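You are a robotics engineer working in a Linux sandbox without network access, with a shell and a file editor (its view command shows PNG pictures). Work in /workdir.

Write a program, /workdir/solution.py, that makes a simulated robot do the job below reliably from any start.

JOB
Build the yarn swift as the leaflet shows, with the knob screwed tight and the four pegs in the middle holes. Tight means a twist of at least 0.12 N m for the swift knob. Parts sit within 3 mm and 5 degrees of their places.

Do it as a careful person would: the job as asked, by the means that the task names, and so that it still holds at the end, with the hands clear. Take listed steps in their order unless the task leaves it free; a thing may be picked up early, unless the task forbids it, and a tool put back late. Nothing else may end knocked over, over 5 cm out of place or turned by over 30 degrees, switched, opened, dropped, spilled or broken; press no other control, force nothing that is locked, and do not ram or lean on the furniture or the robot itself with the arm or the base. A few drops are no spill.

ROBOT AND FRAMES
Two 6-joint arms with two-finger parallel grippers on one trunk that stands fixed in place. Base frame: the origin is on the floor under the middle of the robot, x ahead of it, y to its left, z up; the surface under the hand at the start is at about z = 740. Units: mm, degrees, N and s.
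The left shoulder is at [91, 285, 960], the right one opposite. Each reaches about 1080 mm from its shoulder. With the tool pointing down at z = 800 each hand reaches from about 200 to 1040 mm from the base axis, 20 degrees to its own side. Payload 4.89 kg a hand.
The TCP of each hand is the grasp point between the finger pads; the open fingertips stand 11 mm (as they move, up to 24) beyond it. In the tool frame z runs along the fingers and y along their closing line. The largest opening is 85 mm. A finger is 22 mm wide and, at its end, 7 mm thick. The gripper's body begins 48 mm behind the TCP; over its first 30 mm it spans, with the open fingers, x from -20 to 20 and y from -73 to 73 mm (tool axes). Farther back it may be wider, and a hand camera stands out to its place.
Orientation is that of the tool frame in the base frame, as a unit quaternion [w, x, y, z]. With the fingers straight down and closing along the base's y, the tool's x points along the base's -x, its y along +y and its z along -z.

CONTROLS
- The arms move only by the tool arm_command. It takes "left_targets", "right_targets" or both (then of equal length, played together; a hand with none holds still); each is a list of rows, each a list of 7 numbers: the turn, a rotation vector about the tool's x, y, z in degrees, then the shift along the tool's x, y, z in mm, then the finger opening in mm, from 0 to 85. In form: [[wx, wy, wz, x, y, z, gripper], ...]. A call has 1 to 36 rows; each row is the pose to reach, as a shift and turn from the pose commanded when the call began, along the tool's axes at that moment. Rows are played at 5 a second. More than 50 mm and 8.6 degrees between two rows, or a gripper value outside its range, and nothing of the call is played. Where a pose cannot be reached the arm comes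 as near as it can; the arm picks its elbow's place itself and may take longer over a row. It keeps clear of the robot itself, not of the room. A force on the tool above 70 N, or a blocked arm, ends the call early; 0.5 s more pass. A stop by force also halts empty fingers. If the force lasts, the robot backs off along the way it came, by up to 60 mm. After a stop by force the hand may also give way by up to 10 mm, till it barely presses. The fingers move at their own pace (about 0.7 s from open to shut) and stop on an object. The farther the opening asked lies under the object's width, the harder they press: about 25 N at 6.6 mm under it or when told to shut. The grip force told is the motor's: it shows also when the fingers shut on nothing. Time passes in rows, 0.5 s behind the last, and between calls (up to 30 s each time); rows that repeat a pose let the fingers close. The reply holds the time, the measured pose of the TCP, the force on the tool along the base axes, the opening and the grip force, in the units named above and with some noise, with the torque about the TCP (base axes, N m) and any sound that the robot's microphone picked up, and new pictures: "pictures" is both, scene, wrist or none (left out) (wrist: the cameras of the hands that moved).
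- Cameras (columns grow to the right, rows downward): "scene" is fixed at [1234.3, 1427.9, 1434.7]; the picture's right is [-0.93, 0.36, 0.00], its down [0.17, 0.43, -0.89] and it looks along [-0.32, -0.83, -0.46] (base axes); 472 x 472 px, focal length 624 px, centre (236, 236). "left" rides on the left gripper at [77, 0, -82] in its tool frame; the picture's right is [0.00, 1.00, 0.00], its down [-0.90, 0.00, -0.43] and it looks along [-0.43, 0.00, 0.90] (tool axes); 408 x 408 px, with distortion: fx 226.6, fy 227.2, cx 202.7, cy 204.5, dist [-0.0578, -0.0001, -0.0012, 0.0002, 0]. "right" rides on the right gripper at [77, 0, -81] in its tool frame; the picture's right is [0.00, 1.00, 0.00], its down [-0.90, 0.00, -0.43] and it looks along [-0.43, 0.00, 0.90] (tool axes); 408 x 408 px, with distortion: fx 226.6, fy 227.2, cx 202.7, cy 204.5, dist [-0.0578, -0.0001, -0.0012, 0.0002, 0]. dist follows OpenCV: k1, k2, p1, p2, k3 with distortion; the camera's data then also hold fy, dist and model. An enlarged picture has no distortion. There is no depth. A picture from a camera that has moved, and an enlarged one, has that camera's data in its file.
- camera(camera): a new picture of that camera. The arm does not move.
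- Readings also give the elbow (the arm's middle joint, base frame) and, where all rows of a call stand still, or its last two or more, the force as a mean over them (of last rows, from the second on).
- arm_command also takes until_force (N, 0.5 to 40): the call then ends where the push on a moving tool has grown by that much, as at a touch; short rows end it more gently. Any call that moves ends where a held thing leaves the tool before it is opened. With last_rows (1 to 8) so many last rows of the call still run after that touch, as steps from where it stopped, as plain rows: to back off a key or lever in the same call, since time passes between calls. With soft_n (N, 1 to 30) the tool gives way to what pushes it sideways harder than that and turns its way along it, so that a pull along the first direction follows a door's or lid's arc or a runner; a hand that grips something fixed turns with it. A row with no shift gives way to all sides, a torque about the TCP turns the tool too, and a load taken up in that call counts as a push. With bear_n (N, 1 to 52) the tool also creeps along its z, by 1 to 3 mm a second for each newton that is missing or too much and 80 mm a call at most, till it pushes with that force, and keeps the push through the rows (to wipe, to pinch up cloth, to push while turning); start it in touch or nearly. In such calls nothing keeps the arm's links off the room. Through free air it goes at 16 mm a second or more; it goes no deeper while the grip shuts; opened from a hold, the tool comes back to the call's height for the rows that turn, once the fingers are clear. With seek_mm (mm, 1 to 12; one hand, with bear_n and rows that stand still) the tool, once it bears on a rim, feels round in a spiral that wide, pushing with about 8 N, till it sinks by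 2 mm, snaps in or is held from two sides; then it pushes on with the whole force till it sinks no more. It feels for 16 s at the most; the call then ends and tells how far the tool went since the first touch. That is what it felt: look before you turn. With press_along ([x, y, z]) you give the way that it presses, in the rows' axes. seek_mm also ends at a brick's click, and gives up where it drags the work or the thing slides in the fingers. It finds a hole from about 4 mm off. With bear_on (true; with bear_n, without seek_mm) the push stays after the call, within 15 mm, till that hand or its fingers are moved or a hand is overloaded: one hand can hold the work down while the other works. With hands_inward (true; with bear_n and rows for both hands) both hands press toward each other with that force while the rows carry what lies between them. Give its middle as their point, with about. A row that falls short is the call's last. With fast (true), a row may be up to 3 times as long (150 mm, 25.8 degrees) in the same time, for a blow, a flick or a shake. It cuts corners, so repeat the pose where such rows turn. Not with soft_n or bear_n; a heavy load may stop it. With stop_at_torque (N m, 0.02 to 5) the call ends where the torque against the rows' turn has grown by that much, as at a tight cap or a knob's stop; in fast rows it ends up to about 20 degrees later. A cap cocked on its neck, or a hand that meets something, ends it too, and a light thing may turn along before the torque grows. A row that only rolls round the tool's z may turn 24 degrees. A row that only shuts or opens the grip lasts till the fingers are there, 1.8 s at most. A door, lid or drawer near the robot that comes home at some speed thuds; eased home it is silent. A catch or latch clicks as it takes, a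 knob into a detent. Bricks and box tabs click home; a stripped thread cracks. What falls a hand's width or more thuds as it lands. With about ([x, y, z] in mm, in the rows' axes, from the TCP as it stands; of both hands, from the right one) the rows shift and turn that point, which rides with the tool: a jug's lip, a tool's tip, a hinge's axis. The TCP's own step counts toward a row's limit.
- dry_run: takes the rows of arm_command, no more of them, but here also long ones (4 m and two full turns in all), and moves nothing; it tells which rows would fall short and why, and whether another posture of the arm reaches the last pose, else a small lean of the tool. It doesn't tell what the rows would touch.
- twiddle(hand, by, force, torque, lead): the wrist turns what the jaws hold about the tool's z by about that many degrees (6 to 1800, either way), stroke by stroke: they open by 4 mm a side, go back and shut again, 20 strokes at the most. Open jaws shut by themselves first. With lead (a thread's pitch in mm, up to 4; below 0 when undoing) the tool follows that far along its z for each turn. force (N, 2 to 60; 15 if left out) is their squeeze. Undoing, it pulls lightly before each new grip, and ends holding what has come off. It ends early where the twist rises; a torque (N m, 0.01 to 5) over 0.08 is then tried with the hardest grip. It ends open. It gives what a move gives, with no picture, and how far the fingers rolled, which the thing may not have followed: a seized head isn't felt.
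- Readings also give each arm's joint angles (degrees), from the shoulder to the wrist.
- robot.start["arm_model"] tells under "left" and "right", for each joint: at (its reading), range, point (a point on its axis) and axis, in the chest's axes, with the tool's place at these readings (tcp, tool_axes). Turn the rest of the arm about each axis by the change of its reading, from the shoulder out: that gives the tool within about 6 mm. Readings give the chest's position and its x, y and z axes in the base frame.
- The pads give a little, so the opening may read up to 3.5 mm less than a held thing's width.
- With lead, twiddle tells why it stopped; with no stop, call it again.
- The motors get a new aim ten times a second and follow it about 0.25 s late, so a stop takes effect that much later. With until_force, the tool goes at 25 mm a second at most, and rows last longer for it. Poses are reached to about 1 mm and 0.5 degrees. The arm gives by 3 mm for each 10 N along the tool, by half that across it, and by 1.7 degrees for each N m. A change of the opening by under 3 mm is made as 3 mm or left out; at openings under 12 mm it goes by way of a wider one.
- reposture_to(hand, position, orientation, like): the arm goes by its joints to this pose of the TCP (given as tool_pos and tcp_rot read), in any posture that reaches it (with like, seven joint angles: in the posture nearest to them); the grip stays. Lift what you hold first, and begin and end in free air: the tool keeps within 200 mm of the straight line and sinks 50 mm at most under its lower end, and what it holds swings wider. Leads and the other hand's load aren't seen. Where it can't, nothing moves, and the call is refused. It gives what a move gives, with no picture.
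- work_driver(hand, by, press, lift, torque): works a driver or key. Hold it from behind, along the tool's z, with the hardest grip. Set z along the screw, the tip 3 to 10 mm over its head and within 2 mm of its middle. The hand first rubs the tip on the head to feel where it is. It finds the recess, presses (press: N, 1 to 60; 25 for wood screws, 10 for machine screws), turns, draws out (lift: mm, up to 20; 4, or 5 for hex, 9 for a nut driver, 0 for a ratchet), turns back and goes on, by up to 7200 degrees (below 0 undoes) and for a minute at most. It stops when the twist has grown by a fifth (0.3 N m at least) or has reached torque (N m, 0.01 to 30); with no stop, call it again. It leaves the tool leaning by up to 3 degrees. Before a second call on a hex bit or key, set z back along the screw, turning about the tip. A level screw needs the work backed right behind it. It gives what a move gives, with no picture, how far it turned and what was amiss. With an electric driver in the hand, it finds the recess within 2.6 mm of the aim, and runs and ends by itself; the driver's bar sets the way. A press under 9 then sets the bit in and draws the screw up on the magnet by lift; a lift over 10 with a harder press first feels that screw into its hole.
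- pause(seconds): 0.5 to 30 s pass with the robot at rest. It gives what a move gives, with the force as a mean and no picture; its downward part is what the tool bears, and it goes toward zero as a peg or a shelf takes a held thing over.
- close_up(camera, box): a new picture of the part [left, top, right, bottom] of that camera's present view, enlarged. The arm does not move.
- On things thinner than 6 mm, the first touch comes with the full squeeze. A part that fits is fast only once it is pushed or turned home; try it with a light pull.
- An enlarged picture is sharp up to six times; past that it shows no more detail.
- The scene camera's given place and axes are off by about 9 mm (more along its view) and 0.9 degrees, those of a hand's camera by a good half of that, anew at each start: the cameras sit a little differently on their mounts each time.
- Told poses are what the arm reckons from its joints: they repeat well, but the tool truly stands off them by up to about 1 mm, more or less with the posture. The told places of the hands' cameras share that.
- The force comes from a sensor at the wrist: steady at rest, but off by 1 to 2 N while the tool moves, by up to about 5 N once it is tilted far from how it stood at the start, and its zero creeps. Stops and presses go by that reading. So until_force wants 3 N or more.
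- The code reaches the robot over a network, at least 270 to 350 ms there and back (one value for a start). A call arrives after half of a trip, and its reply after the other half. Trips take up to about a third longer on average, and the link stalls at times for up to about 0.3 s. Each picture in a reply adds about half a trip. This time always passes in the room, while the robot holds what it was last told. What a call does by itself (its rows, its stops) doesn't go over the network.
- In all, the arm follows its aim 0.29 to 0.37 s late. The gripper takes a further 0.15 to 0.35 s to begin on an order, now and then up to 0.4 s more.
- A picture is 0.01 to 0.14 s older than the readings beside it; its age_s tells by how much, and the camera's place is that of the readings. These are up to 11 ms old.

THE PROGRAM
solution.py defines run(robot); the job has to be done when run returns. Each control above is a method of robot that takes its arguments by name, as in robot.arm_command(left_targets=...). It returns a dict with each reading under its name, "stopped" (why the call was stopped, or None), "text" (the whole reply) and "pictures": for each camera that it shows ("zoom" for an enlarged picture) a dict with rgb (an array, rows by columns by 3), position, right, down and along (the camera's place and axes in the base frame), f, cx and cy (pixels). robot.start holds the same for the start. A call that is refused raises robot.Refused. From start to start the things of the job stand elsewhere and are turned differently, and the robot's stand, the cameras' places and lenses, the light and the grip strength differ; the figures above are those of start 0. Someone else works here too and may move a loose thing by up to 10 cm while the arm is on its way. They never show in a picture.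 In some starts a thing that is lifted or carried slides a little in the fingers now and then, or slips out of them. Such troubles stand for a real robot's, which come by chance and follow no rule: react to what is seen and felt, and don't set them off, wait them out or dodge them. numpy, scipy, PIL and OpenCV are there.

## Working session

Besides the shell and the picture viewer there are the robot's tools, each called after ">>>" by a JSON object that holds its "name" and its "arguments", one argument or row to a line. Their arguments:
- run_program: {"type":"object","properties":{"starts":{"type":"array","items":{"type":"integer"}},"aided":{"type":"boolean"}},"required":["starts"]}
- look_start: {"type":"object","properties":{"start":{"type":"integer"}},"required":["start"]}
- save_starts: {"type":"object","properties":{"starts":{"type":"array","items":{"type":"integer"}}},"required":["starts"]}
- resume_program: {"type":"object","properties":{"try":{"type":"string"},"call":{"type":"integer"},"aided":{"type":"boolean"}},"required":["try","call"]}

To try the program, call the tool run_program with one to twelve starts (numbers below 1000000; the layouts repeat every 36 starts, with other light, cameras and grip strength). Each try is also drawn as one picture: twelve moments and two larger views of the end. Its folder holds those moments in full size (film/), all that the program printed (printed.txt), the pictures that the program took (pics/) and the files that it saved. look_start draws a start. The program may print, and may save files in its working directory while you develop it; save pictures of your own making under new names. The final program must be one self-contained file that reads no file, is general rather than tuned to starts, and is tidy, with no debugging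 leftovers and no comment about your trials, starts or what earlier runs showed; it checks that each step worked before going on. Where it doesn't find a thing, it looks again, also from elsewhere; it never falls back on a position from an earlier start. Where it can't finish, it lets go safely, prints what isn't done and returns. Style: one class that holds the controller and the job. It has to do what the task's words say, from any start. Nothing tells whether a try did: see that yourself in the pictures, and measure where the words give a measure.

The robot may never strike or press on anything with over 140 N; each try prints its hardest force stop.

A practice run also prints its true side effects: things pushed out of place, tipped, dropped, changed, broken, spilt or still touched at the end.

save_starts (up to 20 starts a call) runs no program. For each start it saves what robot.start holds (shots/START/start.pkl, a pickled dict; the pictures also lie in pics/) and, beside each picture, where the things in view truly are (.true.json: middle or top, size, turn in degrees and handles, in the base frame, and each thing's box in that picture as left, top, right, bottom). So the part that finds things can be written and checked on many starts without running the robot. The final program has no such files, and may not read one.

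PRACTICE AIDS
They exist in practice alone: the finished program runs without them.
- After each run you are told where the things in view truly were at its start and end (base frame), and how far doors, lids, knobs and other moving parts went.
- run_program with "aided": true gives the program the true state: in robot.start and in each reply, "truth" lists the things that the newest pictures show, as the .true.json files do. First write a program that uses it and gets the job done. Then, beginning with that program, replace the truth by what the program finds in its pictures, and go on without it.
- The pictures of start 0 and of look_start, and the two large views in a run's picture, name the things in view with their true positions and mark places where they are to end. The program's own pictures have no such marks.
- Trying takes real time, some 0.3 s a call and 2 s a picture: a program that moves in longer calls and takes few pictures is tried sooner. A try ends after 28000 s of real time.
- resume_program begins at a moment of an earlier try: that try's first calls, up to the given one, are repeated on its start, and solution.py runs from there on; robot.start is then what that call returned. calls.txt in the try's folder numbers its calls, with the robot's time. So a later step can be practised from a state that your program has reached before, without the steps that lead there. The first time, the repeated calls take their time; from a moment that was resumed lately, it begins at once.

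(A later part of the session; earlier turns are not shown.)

```bash
cd /workdir && cat src/c_move.py && cat src/e_run.py src/z_dev.py
```

```text
    # ------------------------------------------------------------------ moving

    def pose(self):
        w, x, y, z = self.reading['left_tcp_rot']
        return np.array(self.reading['left_tool_pos'], float), Rotation.from_quat([x, y, z, w]).as_matrix()

    def gap(self):
        return self.reading['left_finger_gap']

    def attitude(self):
        yaw, roll, lean = Rotation.from_matrix(self.pose()[1] * [-1, 1, -1]).as_euler('ZXY', degrees=True)
        joints = self.reading['left_joint angles']
        wound = joints[6] - joints[0]
        return np.array([wound + (yaw - wound + 180) % 360 - 180, roll, lean])

    def pan(self, point):
        """The way the arm points when its wrist is over this point."""
        way = (point - self.shoulder)[:2]
        return self.bearing(way) + np.degrees(np.arcsin(134 / max(np.linalg.norm(way), 140)))

    def reach(self, p, attitude):
        """How much farther the arm could stretch from this pose."""
        along = self.axes(attitude)[:, 2]
        wrist = p - 242 * along
        pan = self.pan(wrist)
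        link = np.cross(along, self.heading(pan + 90))
        wrist = wrist - 100 * link / np.linalg.norm(link) - self.shoulder
        return 811 - np.hypot(wrist @ self.heading(pan), wrist[2])

    def posture(self, p, attitude, spare=0):
        """The attitude with its yaw wound into the wrist's range; None if the pose is out of reach."""
        pan = self.pan(p - 242 * self.axes(attitude)[:, 2])
        twist = (attitude[0] - pan + 180) % 360 - 180
        if abs(twist) > 163 or self.reach(p, attitude) < spare:
            return None
        return np.array([pan + twist, attitude[1], attitude[2]])

    def command(self, rows, **options):
        """Plays rows of (turn, shift). True if the touch asked for ended them."""
        targets = [[*map(float, row), self.opening] for row in rows]
        self.reading = self.robot.arm_command(left_targets=targets, **options)
        stopped = self.reading['stopped']
        touched = bool(stopped) and 'as was asked' in stopped
        if self.held and stopped and not touched:
            self.reading = self.robot.pause(seconds=1.5)
        if self.held and not self.grips(self.held.kind):
            lost, self.held = self.in_hand(), None
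            self.reading = self.robot.pause(seconds=1.5)
            self.loose[lost.kind] = self.thing(lost.kind, np.r_[lost.p[:2], self.table])
            raise RuntimeError(f'the {lost.kind} has left the fingers')
        if stopped and not touched and 'seek_mm' not in options:
            raise RuntimeError(f'the arm was stopped: {stopped}')
        return touched

    def grips(self, kind):
        width = self.SIZE[kind][1]
        least = (0.8 if width > 20 else 0.55) * width
        return self.reading['left_grasp_force'] > 5 and least < self.gap() < width + 4

    def move(self, p=None, attitude=None, pace=40, rest=2, **options):
        """A straight move; pace is the longest row. True if the touch asked for ended it."""
        (p0, R0), a0 = self.pose(), self.attitude()
        shift = np.zeros(3) if p is None else p - p0
        turn = np.zeros(3) if attitude is None else attitude - a0
        count = int(max(np.linalg.norm(shift) / pace, abs(turn).sum() / 8)) + 1
        parts = (np.arange(count) + 0.5) / count if count > 2 else np.arange(1, count) / count
        way = [(p0 + k * shift, self.axes(a0 + k * turn)) for k in [*parts, 1]]
        while way:
            piece, way = way[:21], way[21:]
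            rows = [[*Rotation.from_matrix(R0.T @ R).as_rotvec(degrees=True), *R0.T @ (q - p0)] for q, R in piece]
            if self.command(rows + rows[-1:] * (0 if way else rest), **options):
                return True
            p0, R0 = piece[-1]
            if np.linalg.norm(self.pose()[0] - p0) > 15:
                raise RuntimeError('the hand does not get where it should')
        return False

    def lift(self, height, **options):
        return self.move(self.pose()[0] + height * UP, **options)

    def settle(self, p, attitude):
        """Goes to a pose in free air and takes out what the arm misses it by."""
        self.move(p, attitude, pace=25)
        if np.linalg.norm(self.pose()[0] - p) > 0.4:
            self.move(p, attitude)
        if np.linalg.norm(self.pose()[0] - p) > 3:
            raise RuntimeError('the hand does not get where it should')

    def set_fingers(self, opening):
        if opening == 0 or abs(opening - self.gap()) > 2:
            self.opening = float(opening)
            self.command(np.zeros((3, 6)))

    def cloud(self, thing):
        """Points on a thing's surface."""
        length, _, height = self.SIZE[thing.kind]
        if thing.kind == 'peg':
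            points = np.vstack([self.ring(9, z, count=6) for z in np.arange(8, -self.SHOULDER, -10)])
        elif thing.kind in self.ARMS:
            points = self.corners([np.linspace(-190, 190, 48), (-16, 0, 16), (0, 18)])
        else:
            points = np.vstack([self.ring(k * length / 2, height, count=length // 3) for k in (0.5, 1)])
        if thing.kind == 'base':
            points = np.vstack([points, self.ring(76, 12), np.outer(np.arange(40, self.SPINDLE + 1, 8), UP)])
        return thing.p + points @ thing.R.T

    def obstacles(self, *besides):
        """Points on all that is known to stand about."""
        things = (self.base, *self.built.values(), *self.loose.values(), *self.pegs, *self.seated.values())
        clouds = [self.cloud(thing) for thing in things if thing and all(thing is not other for other in besides)]
        return np.vstack([self.leaflet, *self.bumps, *clouds])

    @staticmethod
    def box_distance(points, box):
        low, high = np.array(box, float).T
        return np.linalg.norm(np.maximum(np.maximum(low - points, points - high), 0), axis=1).min(initial=1e3)

    def clearance(self, p, attitude, gap, points, load=None):
        """How near the hand, and the load if one is given, comes to the points and the table."""
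        R = self.axes(attitude)
        half, tip = gap / 2, self.fingertip(gap)
        knuckles = min(half + 53, 73)
        body = [((-20, 20), (-knuckles, knuckles), (-105, -45)), ((-39, 39), (0, 39), (-300, -90)),
                ((-54, 0), (0, 17), (-120, -84)), ((0, 98), (0, 16), (-125, -79))]
        fingers = [((-11, 11), (half, half + 8), (tip - 39, tip)), ((-11, 11), (half, half + 14), (tip - 39, tip - 6)),
                   ((-16, 16), (half, half + 26), (tip - 55, tip - 33))]
        local = (points[np.linalg.norm(points - p, axis=1) < 330] - p) @ R
        folded = np.column_stack([local[:, 0], abs(local[:, 1]), local[:, 2]])
        room = min(self.box_distance(folded, box) for box in body + fingers)
        room = min(room, p[2] - self.table - 5 + min((self.corners(box) @ R[2]).min() for box in body))
        if load:
            lowest = p[2] + ((load.p + self.corners(self.box(load.kind)) @ load.R.T) @ R[2]).min()
            room = min(room, self.box_distance((local - load.p) @ load.R, self.box(load.kind)),
                       max(lowest - self.table - 15, 8))
        return room

    def nearer(self, p, pull):
        """The point drawn toward the shoulder, if it lies far out, where the arm cannot rise high."""
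        inward = (self.shoulder - p) * [1, 1, 0]
        far = np.linalg.norm(inward)
        return p + inward / far * np.clip(far - 600, 0, pull)

    def route(self, p, attitude):
        """Poses on the shortest way up, across and down that stays in reach and clear of everything.

        A load rather goes higher than nearer to the robot, where the table ends.
        """
        p0, a0, points = self.pose()[0], self.attitude(), self.obstacles()
        heights, best = range(0, 241, 30), (-np.inf, None)
        ways = itertools.product(heights, heights, (0, 50, 100, 200))
        for rise, fall, pull in sorted(ways, key=lambda way: np.dot(way, (1, 1, 4 if self.held else 1))):
            start, end = p0 + rise * UP, p + fall * UP
            stops = [(start, a0), (self.nearer(start, pull), a0), (self.nearer(end, pull), attitude), (end, attitude)]
            room = 15
            for q, a in self.poses_along(stops):
                room = min(room, self.clearance(q, a, self.gap(), points, self.held))
                room -= 100 * (self.reach(q, a) < min(self.reach(p0, a0), 0) - 3)
                if room <= best[0]:
                    break
            else:
                best = room, stops
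                if room >= 15:
                    break
        return best[1] + [(p, attitude)]

    @staticmethod
    def poses_along(stops):
        for (p0, a0), (p1, a1) in zip(stops, stops[1:]):
            count = int(max(np.linalg.norm(p1 - p0) / 15, abs(a1 - a0).sum() / 5)) + 1
            for k in np.linspace(0, 1, count):
                yield p0 + k * (p1 - p0), a0 + k * (a1 - a0)

    def travel(self, p, attitude):
        last = self.pose()[0], self.attitude()
        for q, a in self.route(p, attitude):
            if np.linalg.norm(q - last[0]) > 1 or abs(a - last[1]).max() > 0.5:
                self.move(q, a, pace=35 if self.held else 45, rest=2 * np.array_equal(q, p))
            last = q, a

    def awkwardness(self, p, attitude, gap, points, headroom):
        """What speaks against a pose: little reach to spare, little room. Infinite if it cannot be done."""
        if self.posture(p, attitude) is None or self.reach(p + headroom * UP, attitude) < 0:
            return np.inf
        room = self.clearance(p, attitude, gap, points)
        if room <= 0:
            return np.inf
        return max(12 - self.reach(p, attitude), 0) / 6 + 1.5 * max(14 - room, 0) + 50 * (room < 3)

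    def best_pose(self, offers, gap, points, headroom):
        """Of offers (cost, place, attitude, ...) the cheapest that is in reach and has room, or None."""
        best, least, yaw = None, np.inf, self.attitude()[0]
        for cost, p, attitude, *rest in offers:
            attitude = self.posture(p, attitude) if cost < least else None
            if attitude is not None:
                cost += abs(attitude[0] - yaw) / 90 + self.awkwardness(p, attitude, gap, points, headroom)
                if cost < least:
                    best, least = (p, attitude, *rest), cost
        return best

    def carrying(self, p, yaw):
        """The pose of the hand, turned to yaw, in which the load stands upright at p."""
        up = self.held.R[:, 2]
        attitude = np.array([yaw, np.degrees(np.arcsin(up[1])), np.degrees(np.arctan2(up[0], -up[2]))])
        return p - self.axes(attitude) @ self.held.p, attitude

    def take(self, thing, p, attitude, short=4):
        """From just over a thing: goes down round it, or so much short of that, shuts, and notes how it lies."""
        self.settle(np.r_[p[:2], self.pose()[0][2]], attitude)
        if self.move(p, attitude, pace=5, until_force=5):
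            if self.pose()[0][2] > p[2] + short:
                tips = self.corners([(-6, 6), (-self.gap() / 2 - 4, self.gap() / 2 + 4), [self.fingertip(self.gap())]])
                self.bumps.append(self.pose()[0] + tips @ self.pose()[1].T)
                raise RuntimeError(f'the fingers met something beside the {thing.kind}')
            self.lift(1)
        self.set_fingers(0)
        if not self.grips(thing.kind):
            self.set_fingers(self.SIZE[thing.kind][1] + 16)
            raise RuntimeError(f'the fingers missed the {thing.kind}')
        self.note_in_hand(thing)
        # The pads centre the thing and square it to themselves.
        middle = self.held.p + self.held.R[:, 2] * self.SIZE[thing.kind][2] / 2
        up = self.held.R[:, 2] * [1, 0, 1]
        up /= np.linalg.norm(up)
        self.held.R = np.column_stack([np.cross([0, -1, 0], up), [0, -1, 0], up])
        self.held.p = middle * [1, 0, 1] - up * self.SIZE[thing.kind][2] / 2
        self.taken_at = self.pose()[0], self.attitude()
        self.loose.pop(thing.kind, None)

    def release(self, back=45):
        """Opens a little and draws the fingers off the thing, which is returned as it was left."""
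        thing, self.held = self.in_hand(), None
        self.set_fingers(self.SIZE[thing.kind][1] + 14)
        self.lift(back, pace=20)
        return thing

    def put_down(self, p, attitude):
        """Sets the load down where the hand, in this pose, has it on its support."""
        attitude = self.posture(p, attitude, -10)
        if attitude is None:
            raise RuntimeError(f'the place for the {self.held.kind} is out of reach')
        self.travel(p + 30 * UP, attitude)
        self.settle(p + 22 * UP, attitude)
        self.lift(-50, pace=3, until_force=4)
        thing = self.release()
        self.loose[thing.kind] = thing

    def put_back(self):
        if self.held:
            self.put_down(*self.taken_at)

    def draw_out(self):
        """Lifts the load, after sliding it out from under whatever is over it."""
        p, attitude, points = self.pose()[0] + 2 * UP, self.attitude(), self.obstacles()

        def room(way):
            stops = [(p + way / 8, attitude), (p + way, attitude), (p + way + 70 * UP, attitude)]
            return min(min(self.clearance(q, a, self.gap(), points, self.held), self.reach(q, a) + 8, 6)
                       for q, a in self.poses_along(stops))

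        ways = [np.zeros(3)] + [far * self.heading(way) for far in (25, 50, 90, 140) for way in range(0, 360, 30)]
        way = max(ways, key=lambda way: room(way) - np.linalg.norm(way) / 100)
        if way.any():
            self.lift(2, rest=0)
            self.move(p + way, pace=6, until_force=8)
        self.lift(40, pace=6, until_force=10)


def run(robot):
    SwiftBuilder(robot).build()

import pickle, traceback, sys, copy, os, json, time
CFG=__CFG__
STATE=('opening','mount','table','base','held','taken_at','loose','pegs','built','seated','leaflet')
class Dev(SwiftBuilder):
    def __init__(self, robot):
        me=self; me.ncall=0
        class Spy:
            Refused=robot.Refused; start=robot.start
            def __getattr__(s,n):
                f=getattr(robot,n)
                def g(**k):
                    r=f(**k); me.ncall+=1
                    if n in('twiddle','pause'):
                        me.reading=r; me.say(n,r['left_tool_pos'],r['left_finger_gap'],r['stopped'],[l[:200] for l in r['text'].split('\n') if l and not l.startswith(('left','right','time','chest','stopped'))])
                    return r
                return g
        if CFG.get('resume'):
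            robot.start.setdefault('arm_model',{'left':{'point':[[0,0,0]]}})
        super().__init__(Spy()); self.pics=[]; self.fits=[]; self.snaps=[]; self.out=open('dev.txt','w')
        self.rng=np.random.default_rng(int(robot.start['pictures']['left']['rgb'].sum())+CFG.get('seed',0) if not CFG.get('resume') else CFG.get('seed',0))
        self.faults=dict(CFG.get('faults',{})); self.skip=0
        if CFG.get('resume'):
            self.shoulder=CFG['shoulder']; self.__dict__.update(CFG['state']); self.skip=CFG['step']
    def say(self,*a):
        print('%6.1f'%self.reading['time'],*a,file=self.out); self.out.flush()
    def prepared(self,pic):
        p=super().prepared(pic); p['id']=len(self.pics); f=sys._getframe(2); names=[]
        while f and len(names)<3: names.append(f.f_code.co_name); f=f.f_back
        p['who']='<'.join(names); p['t']=self.reading['time']; self.pics.append({k:v for k,v in p.items() if k!='smooth'}); return p
    def fit(self,views,thing,spread,slack,**kw):
        r=super().fit(views,thing,spread,slack,**kw); f=sys._getframe(1); who=f.f_code.co_name
        if who in('<listcomp>','<genexpr>'): who=f.f_back.f_code.co_name
        self.fits.append(dict(who=who,views=[(p['id'],k) for p,k in views],thing=self.thing(thing.kind,thing.p,thing.R),spread=spread,slack=slack,kw=kw,res=self.thing(r.kind,r.p,r.R),match=r.match,mount=self.mount.copy(),table=self.table))
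        if not who.startswith(('spot_','trial','range_peg','fit_fallen_')): self.say('fit#%d'%(len(self.fits)-1),who,[(p['id'],k) for p,k in views][:2],'m%.2f n%d'%(r.match,r.pieces),r.p.round(1),'d',(thing.R.T@(r.p-thing.p)).round(1),Rotation.from_matrix(thing.R.T@r.R).as_rotvec(degrees=True).round(1))
        return r
    def check_peg(self,pic):
        a=self.in_hand(); n=len(self.fits); ok=super().check_peg(pic); b=self.in_hand()
        self.say('check_peg',pic['id'],ok,len(self.fits)-n,'m%.2f'%max(f['match'] for f in self.fits[n:]),(b.p-a.p).round(1),Rotation.from_matrix(a.R.T@b.R).as_rotvec(degrees=True).round(1)); return ok
    def site_cost(self,c):
        r=super().site_cost(c)
        if c is self.base.p: self.say('site_cost',round(r,1),c.round())
        return r
    def take(self,thing,p,a,**k):
        super().take(thing,p,a,**k); self.fuse=None
        if self.faults.get(thing.kind,0)>0 and self.rng.random()<CFG.get('p',1):
            self.faults[thing.kind]-=1; self.fuse=int(self.rng.integers(*CFG.get('rows',(2,34))))
    def command(self,rows,**o):
        if self.held and getattr(self,'fuse',None) is not None and not o:
            if self.fuse<len(rows):
                t=[[*map(float,r),0.] for r in rows[:self.fuse+1]]; w=self.gap()+5
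                t+=[t[-1][:6]+[w]]*4
                self.reading=self.robot.arm_command(left_targets=t); self.say('FAULT drop',self.held.kind,self.in_hand().p.round()); self.fuse=None
                rows=np.zeros((3,6))
            else: self.fuse-=len(rows)
        try: return super().command(rows,**o)
        finally:
            r=self.reading; f=sys._getframe(1); names=[]
            while f and len(names)<4:
                if f.f_code.co_name not in('move','lift','<lambda>','st','attempt'): names.append(f.f_code.co_name)
                f=f.f_back
            extra=[l[:110] for l in r['text'].split('\n') if l and not l.startswith(('left_','right_','time','chest','left joints allow','right joints allow')) and 'as was asked' not in l]
            self.say('cmd','<'.join(names[:3]),r['left_tool_pos'],self.attitude().round(0),'g',r['left_finger_gap'],'F',r['left_force'],{k:v for k,v in o.items() if k not in('press_along','about')} or '','TOUCH' if r['stopped'] else '',('load %s'%self.in_hand().p.round(1)) if self.held else '',extra or '')
    def attempt(self,name,step):
        self.nstep=getattr(self,'nstep',-1)+1
        if self.nstep<self.skip or (self.nstep>CFG.get('last',99) and name!='hands clear'): return True
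        self.say('=====',name); first=[CFG.get('resume') and self.nstep==self.skip and CFG['again']]
        def st(again):
            again=again or first[0]
            self.snaps.append(dict(step=self.nstep,again=again,t=self.reading['time'],call=self.ncall,state=copy.deepcopy({k:getattr(self,k) for k in STATE})))
            try: step(again)
            except Exception as e: self.say('!!!!!',repr(e)); raise
        return super().attempt(name,st)
def run(robot):
    if CFG.get('resume'): CFG.update(pickle.loads(bytes.fromhex(CFG['resume'])))
    b=Dev(robot); import builtins; real=builtins.print
    globals()['print']=lambda *a,**k: None if (not k and str(a[0]).startswith('done')) else real(*a,**k)
    try: b.build()
    except Exception: real(traceback.format_exc()[-400:])
    finally:
        for p in b.pics:
            p['rgb']=cv2.imencode('.png',np.ascontiguousarray(p['rgb']))[1]
        pickle.dump(dict(pics=b.pics,fits=b.fits,mount=b.mount,table=b.table,snaps=b.snaps,shoulder=b.shoulder),open('dev.pkl','wb'))
```

```bash
cd /workdir && sed -n 1,480p src/d_job.py
```

```text
    # ------------------------------------------------------------------ looking about

    def look_down(self, point, height=400, side=1):
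        """A picture from straight over a point, or from as near to that as the arm gets."""
        point = np.r_[point[:2], self.table + height]
        inward = self.heading(self.bearing(self.shoulder - point))
        for pull in range(0, 900, 15):
            for twist in (135, 150):
                attitude = np.array([self.pan(point) + side * twist, 0, 25])
                eye = point + pull * inward + 0.2 * height * self.heading(attitude[0])
                p = eye - self.axes(attitude) @ [77, 0, -82]
                attitude = self.posture(p, attitude, 5)
                if attitude is not None:
                    self.travel(p, attitude)
                    if not self.held:
                        self.set_fingers(85)
                    return self.look()
        raise RuntimeError('the arm cannot get over the table')

    def sweep(self):
        """Places from which the camera covers the table in front of the left arm."""
        rows = ((470, -25), (690, -8), (900, 8), (830, -28), (620, -48), (600, 22), (900, 28))
        return [self.shoulder + far * self.heading(way) for far, way in rows]

    def overviews(self, last=None, height=380):
        """Pictures over the place where a thing was last seen, then round it, then of the whole table."""
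        if last is not None:
            yield self.look_down(last.p, height)
            yield self.look_down(last.p, 410, -1)
            for way in (0, 120, 240):
                yield self.look_down(last.p + 140 * self.heading(self.pan(last.p) + way + 60))
        for point in self.sweep():
            yield self.look_down(point)

    def take_stock(self, pic):
        """Notes the small parts that a picture shows. Returns the pegs in their board among them."""
        for kind in ('bush', 'collar', 'knob'):
            if kind not in self.built:
                for disc in self.spot_discs(pic, kind)[:1]:
                    if disc.match > 0.75:
                        self.loose[kind] = self.on_support(pic, disc, 15)
        others = [(self.base, 90)] * bool(self.base) + [(peg, 45) for peg in self.seated.values()]
        found = [peg for peg in self.spot_pegs(pic) if all(self.apart(peg, other) > far for other, far in others)]
        missed = [peg for peg in self.pegs if all(self.apart(peg, other) > 25 for other in found)]
        self.pegs = found + (missed if len(found) < 4 - len(self.seated) else [])
        return found

    def on_support(self, pic, thing, within):
        """The thing moved along its line of sight onto the nearest thing that it can lie on."""
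        height = self.SIZE[thing.kind][2] * UP
        z = min((self.table + s for s in self.SUPPORTS), key=lambda z: abs(z - thing.p[2]))
        if abs(z - thing.p[2]) > within or self.tilt(thing) > 1:
            return thing
        return self.thing(thing.kind, self.at_height(pic, thing.p + height, z + height[2]) - height, thing.R)

    def find_base(self):
        for pic in self.overviews(self.base):
            base = self.spot_base(pic)
            if base:
                self.note_swift(base.p)
                return pic
        raise RuntimeError('the base is nowhere to be seen')

    def find_swift(self):
        """Finds the base again, with the arms that are on it."""
        if 'lower arm' in self.built:
            for pic in self.overviews(self.base):
                arms = self.arms_on_seat(pic)
                if arms:
                    self.note_arm(min(arms, key=lambda arm: self.apart(arm, self.base)))
                    return
        self.find_base()

    def arms_on_seat(self, pic):
        seat = self.table + self.SEAT['lower arm']
        arms = self.spot_arms(self.past(pic, self.seated.values()), seat)
        return [arm for arm in arms if abs(arm.p[2] - seat) < 4.5 and self.tilt(arm) < 3]

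    def note_swift(self, p, turn=0):
        """Notes that the spindle stands at p, and that all on it has turned."""
        for thing in (self.base, *self.built.values()):
            thing.p, thing.R = np.r_[p[:2], thing.p[2]], self.turned(turn) @ thing.R
        for hole, peg in self.seated.items():
            peg.p = self.hole(*hole) + self.SHOULDER * UP

    def note_arm(self, arm):
        """Takes a new sighting of one of the arms on the spindle."""
        period = 90 if 'upper arm' in self.built else 180
        turn = self.bearing(self.built['lower arm'].R.T @ arm.R[:, 0])
        self.note_swift(arm.p, (turn + period / 2) % period - period / 2)

    def hole(self, kind, side):
        """The mouth of an arm's middle hole."""
        arm = self.built[kind]
        return arm.p + arm.R @ [135 * side, 0, 18]

    def note_leaflet(self, pic):
        """Marks the leaflet, which leans back from its foot, as something to keep clear of."""
        ground = self.ground(pic)
        paper = ground.pale & (np.linalg.norm(ground.grid - self.base.p, axis=2) > 100)
        paper = ndimage.binary_fill_holes(ndimage.binary_closing(paper, iterations=3))
        paper = ndimage.binary_opening(paper, iterations=5)
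        for thing in self.pegs + list(self.loose.values()):
            labels = ndimage.label(paper)[0]
            near = np.linalg.norm((ground.grid - thing.p)[..., :2], axis=2) < 30
            paper &= ~np.isin(labels, labels[near])
        rise = np.minimum(1.5 * 3 * ndimage.distance_transform_edt(~ground.bare), 260)
        self.leaflet = (ground.grid + rise[..., None] * UP)[::4, ::4][paper[::4, ::4]]

    # ------------------------------------------------------------------ step 1: bearings

    def get_bearings(self):
        """Clears the right hand away, finds the parts, and sights the camera in on the base."""
        self.park_right_hand()
        self.mount = np.zeros(6)
        survey = []
        for point in self.sweep():
            survey.append(self.look_down(point))
            self.base = self.spot_base(survey[-1]) or self.base
            self.take_stock(survey[-1])
            if self.base and len(survey) >= 3:
                break
        if not self.base:
            raise RuntimeError('the base is nowhere to be seen')
        self.sight_in()
        for pic in survey:
            self.take_stock(pic)
            for arm in self.spot_arms(pic, self.table + 9):
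                self.loose.setdefault('lower arm', self.thing('lower arm', arm.p, arm.R))
        self.note_leaflet(self.look_down(self.base.p))

    def park_right_hand(self):
        w, x, y, z = self.reading['right_tcp_rot']
        goal = self.shoulder * [1, -1, 1] + [320, 0, 120]
        shift = Rotation.from_quat([x, y, z, w]).inv().apply(goal - self.reading['right_tool_pos'])
        count = int(np.linalg.norm(shift) / 40) + 1
        if count > 1:
            rows = [[0, 0, 0, *map(float, shift * k / count), 85] for k in range(1, count + 1)]
            self.reading = self.robot.arm_command(right_targets=rows)

    def sight_in(self):
        """Works out how the camera sits on its mount from five views of base and spindle."""
        views, points = [], self.obstacles()
        pan = self.pan(self.base.p)
        for back, height, yaw, lean in ((0, 130, 150, 30), (25, 200, 80, 0), (0, 120, 0, 0),
                                        (45, 160, -70, 0), (60, 190, 20, -20)):
            offers = [(more + abs(turn), self.base.p + (height + more) * UP - (back + more) * self.heading(pan),
                       (pan + yaw + turn, 0, lean)) for more in (0, 20, 40, 60) for turn in (0, -20, 20)]
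            choice = self.best_pose(offers, 85, points, 0)
            if choice:
                self.travel(*choice)
                pic = self.look()
                views += [(pic, 'base'), (self.enlarge(pic, self.base.p + 76 * UP, 24), 'spindle')]
        guesses = []
        for depth in (-12, -6, 0, 6, 12):
            self.mount = np.array([0, 0, depth, 0, 0, 0.0])
            guesses.append(self.fit(views[::2], self.base, (20, 20, 3, 0, 0, 0), 35, calibrate=True))
        rough = max(guesses, key=lambda guess: guess.match)
        self.mount = rough.mount
        base = self.fit(views, rough, (5, 5, 3, 0, 0, 0), 2.5, calibrate=True)
        if rough.match < 0.6 or base.pieces < 8 or abs(base.p[2] - self.table) > 12:
            raise RuntimeError('the views of the base do not agree')
        self.mount, self.table, self.base = base.mount, base.p[2], self.thing('base', base.p)

    def beside_the_cross(self):
        """Points on the things that will still stand about once the arms are on the spindle."""
        return self.obstacles(self.base, *self.built.values(), *map(self.loose.get, ('bush', *self.ARMS)))

    def site_cost(self, centre):
        """How awkward it would be to build the swift with its spindle here."""
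        points = self.beside_the_cross()
        turning = max(self.awkwardness(centre + 110 * UP, (self.pan(centre) + twist, 0, 0), 60, points, 90)
                      for twist in range(-150, 151, 50))
        return turning if np.isinf(turning) else turning + min(self.cross_costs(centre, range(0, 360, 10)))

    def make_room(self):
        """Slides the base by its spindle to a better place nearby, if it stands in an awkward one."""
        here = self.site_cost(self.base.p)
        if here < self.AWKWARD:
            return
        ground = self.ground(self.look_down(self.base.p))
        own = np.linalg.norm(ground.grid - self.base.p, axis=2) < 100
        room = self.depth_in(ground, ~ground.covered | own)
        shifts = [far * self.heading(way) for far in (20, 40, 65, 90, 120) for way in range(0, 360, 30)]
        sites = [(self.site_cost(self.base.p + shift) + np.linalg.norm(shift) / 6, shift)
                 for shift in shifts if min(room(self.base.p + np.outer([0.5, 1], shift))) > 84]
        cost, shift = min(sites, key=lambda site: site[0], default=(np.inf, None))
        if cost >= here:
            return
        self.put_back()
        self.find_base()
        top, offers = self.base.p + 70 * UP, []
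        for yaw, lean in itertools.product(range(0, 360, 15), (0, 20, 40)):
            offers.append((lean / 5, top - 12 * self.axes((yaw, 0, lean))[:, 2], (yaw, 0, lean)))
        choice = self.best_pose(offers, 34, self.obstacles(self.base, *self.built.values()), 45)
        if not choice:
            raise RuntimeError('the base is out of reach')
        p, attitude = choice
        self.set_fingers(34)
        self.travel(p + 45 * UP, attitude)
        if not self.check_spindle(self.look()):
            raise RuntimeError('the spindle cannot be made out')
        self.take(self.thing('spindle', self.base.p), p + self.base.p + 70 * UP - top, attitude)
        try:
            self.move(self.pose()[0] + shift + 1.5 * UP, pace=4, until_force=15)
        finally:
            self.held = None
            self.set_fingers(34)
            self.lift(45, pace=20)
            self.loose.pop('spindle', None)
        self.base.p = self.base.p + shift
        self.note_leaflet(self.find_base())

    # ------------------------------------------------------------------ fetching parts

    def fetch_disc(self, kind):
        """Finds the bush, collar or knob, stands it up if it has fallen over, and takes it from above."""
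        for _ in range(5):
            disc, pic = self.find_disc(kind)
            if self.tilt(disc) > 1:
                self.right_disc(disc)
            else:
                self.take_disc(disc, pic)
            if self.held:
                return
        raise RuntimeError(f'the {kind} cannot be picked up')

    def take_disc(self, disc, first):
        kind, offers = disc.kind, []
        _, width, height = self.SIZE[kind]
        for yaw, lean in itertools.product(range(0, 360, 10), (0, 15, 30)):
            along = self.axes((yaw, 0, lean))[:, 2]
            sink = 1.5 + max(height - 16, 0) + 11 * np.sin(np.radians(lean))
            p = disc.p + sink * UP - self.fingertip(width) * along + 0.35 * height * along * [1, 1, 0]
            offers.append((2 * lean, p, (yaw, 0, lean)))
        choice = self.best_pose(offers, width + 16, self.obstacles(disc), 45)
        if not choice:
            self.nudge(disc)
            return
        p, attitude = choice
        aslant = kind == 'knob' and attitude[2] > 0    # the knob can be turned only if it is held square
        spots = self.open_mat(disc) if aslant else None
        self.set_fingers(width + 16)
        self.travel(p + 45 * UP, attitude)
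        close = self.enlarge(self.look(), disc.p + height * UP, width / 2 + 12)
        near = self.fit([(close, kind)], disc, (5, 5, 3, 0, 0, 0), 10)
        if near.match < 0.7:
            raise RuntimeError(f'the {kind} is no longer where it was')
        both = self.fit([(first, kind), (close, kind)], near, (5, 5, 5, 0, 0, 0), 2)
        near = self.on_support(close, both if both.match > 0.6 else near, 3)
        near = self.fit([(close, kind)], near, (2, 2, 0, 0, 0, 0), 2)
        self.take(near, p + near.p - disc.p, attitude)
        self.lift(35, pace=15, rest=0)
        if aslant:
            self.set_aside(spots)

    def find_disc(self, kind):
        """The bush, collar or knob, and the close-up that showed it."""
        _, width, height = self.SIZE[kind]
        for pic in self.overviews(self.loose.get(kind), 330):
            self.take_stock(pic)
            for disc in self.disc_guesses(pic, kind):
                close = self.enlarge(pic, disc.p + height * UP, width)
                flat = self.fit([(close, kind)], disc, (5, 5, 10, 0, 0, 0), 4)
                if kind == 'knob' or flat.match < 0.78:
                    fallen = self.fit_fallen_disc(close, disc)
                    if self.tilt(fallen) > 8 and fallen.match > max(0.65, flat.match * (self.tilt(fallen) < 135)):
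                        fallen = self.measure_fallen(fallen, close)
                        if fallen:
                            return fallen, close
                        break
                if flat.match >= 0.78 and -12 < flat.p[2] - self.table < 85:
                    self.loose[kind] = self.on_support(close, flat, 6)
                    return self.loose[kind], close
        raise RuntimeError(f'the {kind} is nowhere to be seen')

    def find_arm(self, kind):
        """Notes the loose arms. Returns the one asked for, and the picture that showed it."""
        seat = self.thing('arm', self.base.p + self.SEAT['lower arm'] * UP)
        for pic in self.overviews(self.loose.get(kind)):
            seen = {}
            for arm in self.spot_arms(pic, self.table + 9) + self.spot_arms(pic, seat.p[2]):
                if 'lower arm' not in self.built or self.apart(arm, seat) > 8 or arm.p[2] > seat.p[2] + 4.5:
                    if all(self.apart(arm, other) > 15 for other in seen.values()):
                        arm.kind = self.notch_side(pic, arm)
                        seen[arm.kind] = self.on_support(pic, arm, 4.5)
            self.loose.update((name, arm) for name, arm in seen.items() if name not in self.built)
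            if kind in seen:
                return seen[kind], pic
        raise RuntimeError(f'the {kind} is nowhere to be seen')

    def arm_hold(self, arm, side, offset, roll, lean):
        """The pose of the hand on an arm, offset from its middle, the fingers pointing to that."""
        R = self.axes((90 + 90 * side, roll, lean))
        tips = np.vstack([self.corners([(-11, 11), (-gap / 2 - 7, gap / 2 + 7), [self.fingertip(gap)]])
                          for gap in (32, 46)])
        rise = -(tips @ R[2]).min() - 8
        way = side * arm.R[:, 0]
        return (arm.p + arm.R @ ([-offset * side, 0, 9] + R[:, 2] * rise / R[2, 2]),
                np.array([self.bearing(way) + 180, roll, lean + np.degrees(np.arcsin(way[2]))]))

    def in_reach(self, arm):
        return any(self.posture(*self.arm_hold(arm, side, 34, 0, 30), spare=22) is not None for side in (1, -1))

    def best_arm_hold(self, arm, offsets, rolls, leans, points=None):
        manners = itertools.product((1, -1), offsets, rolls, leans)
        offers = [(m[1] / 15 + 2 * abs(m[2]) + (m[3] - 30) / 3, *self.arm_hold(arm, *m), m) for m in manners]
        return self.best_pose(offers, 46, self.obstacles(arm) if points is None else points, 45)

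    def take_arm(self, arm, hold):
        p, attitude, manner = hold
        lies_flat = arm.p[2] < self.table + 21 and self.tilt(arm) < 1
        self.set_fingers(46)
        self.travel(p + 45 * UP, attitude)
        views = [(self.look(), arm.kind)]
        near = self.fit(views, arm, (5, 5, 4, 0, 0 if lies_flat else 3, 2), 10)
        if lies_flat and abs(near.p[2] - arm.p[2]) < 3:
            near.p[2] = arm.p[2]
        if near.match < 0.8:
            near = max(near, self.fit(views, arm, (5, 5, 4, 10, 3, 2), 10), key=lambda fit: fit.match)
        if near.pieces < 3:
            raise RuntimeError(f'the {arm.kind} is no longer where it was')
        # An arm that lies on an edge rolls level between the pads.
        near = self.arm_along(arm.kind, self.middle(near), near.R[:, 0])
        p, exact = self.arm_hold(near, *manner)
        self.take(near, p, attitude + (exact - attitude + 180) % 360 - 180, short=10)

    def fetch_arm(self, kind):
        """Picks an arm up beside its notch, having laid it better first if the hand cannot get there."""
        for _ in range(4):
            arm, pic = self.find_arm(kind)
            hold = self.best_arm_hold(arm, [34], [0], (30, 35))
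            if hold:
                self.take_arm(arm, hold)
                self.lift(40, pace=12, rest=0)
                return
            place = None if self.in_reach(arm) else self.nearer_place(arm, self.ground(pic))
            other = self.loose.get(self.ARMS[kind == 'lower arm'])
            if not place:
                self.shift_arm(arm, self.free_place(arm))
            elif other and self.arm_distance(place, other) < 25:
                self.shift_arm(other, self.free_place(other, place))
            else:
                self.shift_arm(arm, place)
        raise RuntimeError(f'the {kind} cannot be brought into reach')

    def arm_distance(self, arm, other):
        edges = other.p + self.corners([np.linspace(-190, 190, 39), (-16, 16), [9]]) @ other.R.T
        return self.box_distance((edges - arm.p) @ arm.R, ((-190, 190), (-16, 16), (-99, 99)))

    def shifted(self, arm, across, along, turn=0):
        """The arm moved toward the robot, across its length and along it, and laid level."""
        R = self.turned(self.bearing(arm.R[:, 0]))
        toward = np.sign(R.T @ (self.shoulder - arm.p))
        return self.thing(arm.kind, arm.p + R @ ([along, across, 0] * toward), self.turned(turn) @ R)

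    def nearer_place(self, arm, ground):
        """The nearest place on the same surface where the arm can be taken by its middle, or None."""
        on_board = arm.p[2] > self.table + 4
        surface = ground.grid[ground.covered if on_board else ground.bare]
        for across, along in sorted(itertools.product(range(0, 161, 10), range(0, 101, 10)), key=np.linalg.norm):
            place = self.shifted(arm, across, along)
            if (across or along) and self.in_reach(place):
                under = abs((surface - place.p) @ place.R)
                if not across or ((under[:, 0] < 60) & (under[:, 1] < 20)).sum() > 0.85 * 120 * 40 / 9:
                    return place
        return None

    def free_place(self, arm, wanted=None):
        """Bare table where an arm can wait, in reach and out of the way of the place wanted."""
        ground = self.ground(self.look_down((arm.p + self.base.p) / 2, 420))
        free, bare = self.depth_in(ground, ~ground.covered), self.depth_in(ground, ground.bare)
        stations = np.linspace(-190, 190, 39)
        places = []
        for across, along, turn in itertools.product(range(-240, 241, 8), range(-180, 181, 20),
                                                     (0, -6, 6, -12, 12, -30, 30, -60, 60, 90)):
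            place = self.shifted(arm, across, along, turn)
            place.p[2] = self.table
            line = place.p + np.outer(stations, place.R[:, 0])
            room = (free(line) - np.where(abs(stations) < 95, 34, 16)).min()
            if room > 2 and bare(line[11:-11]).min() > 12:
                from_base = np.linalg.norm(line - self.base.p, axis=1).min()
                cost = 0.05 * (abs(along) + abs(across)) + 0.3 * abs(turn) - 5 * min(room, 14) - 0.3 * min(from_base, 200)
                places.append((cost, place))
        others = self.obstacles(arm)
        for _, place in sorted(places, key=lambda place: place[0]):
            if self.in_reach(place) and (not wanted or self.arm_distance(place, wanted) > 30):
                if self.best_arm_hold(place, [34], [0], (30, 35), others):
                    return place
        raise RuntimeError(f'there is no room to lay the {arm.kind} aside')

    def shift_arm(self, arm, place):
        """Carries an arm to a place; one that can only be held by its end is slid there."""
        hold = self.best_arm_hold(arm, (34, 55, 75), range(-8, 9, 2), (30, 35))
        if hold:
            self.take_arm(arm, hold)
            self.lift(30, pace=12, rest=0)
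            side, *manner = hold[2]
            ends = [self.arm_hold(place, way, *manner) for way in (side, -side)]
            self.put_down(*min(ends, key=lambda end: max(self.awkwardness(*end, 46, self.obstacles(), 30), 20)))
            return
        hold = self.best_arm_hold(arm, (75, 110, 150, 170), range(-20, 21, 2), (30, 40))
        if not hold:
            self.nudge(arm)
            return
        self.take_arm(arm, hold)
        self.move(self.pose()[0] + (place.p - arm.p) * [1, 1, 0] + UP, pace=5, until_force=12)
        self.loose[arm.kind] = self.thing(arm.kind, np.r_[self.release().p[:2], place.p[2]], arm.R)

    # ------------------------------------------------------------------ steps 2 to 6: the spindle

    def check_load(self, pic):
        """Measures how the load lies in the fingers now, for it may have slid."""
        load = self.in_hand()
        _, width, height = self.SIZE[load.kind]
        if load.kind in self.ARMS:
            seen = self.fit([(pic, load.kind)], load, (5, 0.5, 3, 0, 3, 0.3), 10, held=True)
            sure = seen.pieces >= 2
        else:
            views = [(self.enlarge(pic, load.p + height * UP, width / 2 + 10), load.kind)]
            seen = self.fit(views, load, (1, 0.5, 1, 0, 0, 0), 8, held=True)
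            if seen.match < 0.7:
                tilted = self.fit(views, seen, (4, 0.5, 4, 1, 8, 0), 8, held=True)
                seen = tilted if tilted.match > seen.match + 0.1 else seen
            sure = seen.match > 0.5
        if sure:
            self.note_in_hand(seen)

    def fit_built_arms(self, pic):
        return [self.fit([(pic, 'arm')], self.built[kind], (5, 5, 0.8, 0, 0, 3), 12)
                for kind in self.ARMS if kind in self.built]

    def check_spindle(self, pic):
        """Measures the spindle's place from close by. False if the swift is not where it was."""
        if 'lower arm' in self.built:
            arm = max(self.fit_built_arms(pic), key=lambda arm: arm.pieces)
            if arm.pieces < 3:
                return False
            self.note_arm(arm)
        else:
            base = self.fit([(pic, 'base')], self.base, (5, 5, 0, 0, 0, 0), 12)
            if base.match < 0.5:
                return False
            self.note_swift(base.p)
        close = self.enlarge(pic, self.base.p + 76 * UP, 15)
        tip = self.fit([(close, 'spindle')], self.base, (1, 1, 0, 0, 0, 0), 2)
        if tip.match > 0.7:
            self.note_swift(tip.p)
        return True

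    def line_up(self, yaws):
        """Brings the load to just over the spindle's tip; yaws() gives the ways the hand may face."""
        aside = [0, 30, 0] if self.held.kind in self.ARMS else [-25, 0, 0]
        hover = 45 if self.held.kind in self.ARMS else 28
        for _ in range(3):
            tip = self.base.p + self.SPINDLE * UP
            offers = [(cost, *self.carrying(tip - 15 * UP, yaw)) for cost, yaw in yaws()]
            choice = self.best_pose(offers, self.gap(), self.obstacles(self.base), hover + 15)
            if not choice:
                raise RuntimeError('the hand cannot get over the spindle')
            p, attitude = choice
            self.travel(p + (hover + 15) * UP + self.axes(attitude) @ aside, attitude)
            pic = self.look()
            self.check_load(pic)
            if self.check_spindle(pic):
                yaw = attitude[0]
                if self.held.kind == 'upper arm':
                    across = self.bearing(self.in_hand().R.T @ self.built['lower arm'].R[:, 0])
                    yaw = self.attitude()[0] + across % 180 - 90
                p, attitude = self.carrying(self.base.p + (self.SPINDLE + 3) * UP, yaw)
                self.move(p + 12 * UP, attitude, pace=20, rest=0)
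                self.settle(p, attitude)
                return
            self.find_swift()
        raise RuntimeError('the spindle cannot be made out')

    def slide_on(self):
        """Lowers the load down the spindle, feeling for the way where it catches, and lets go."""
        kind = self.held.kind
```

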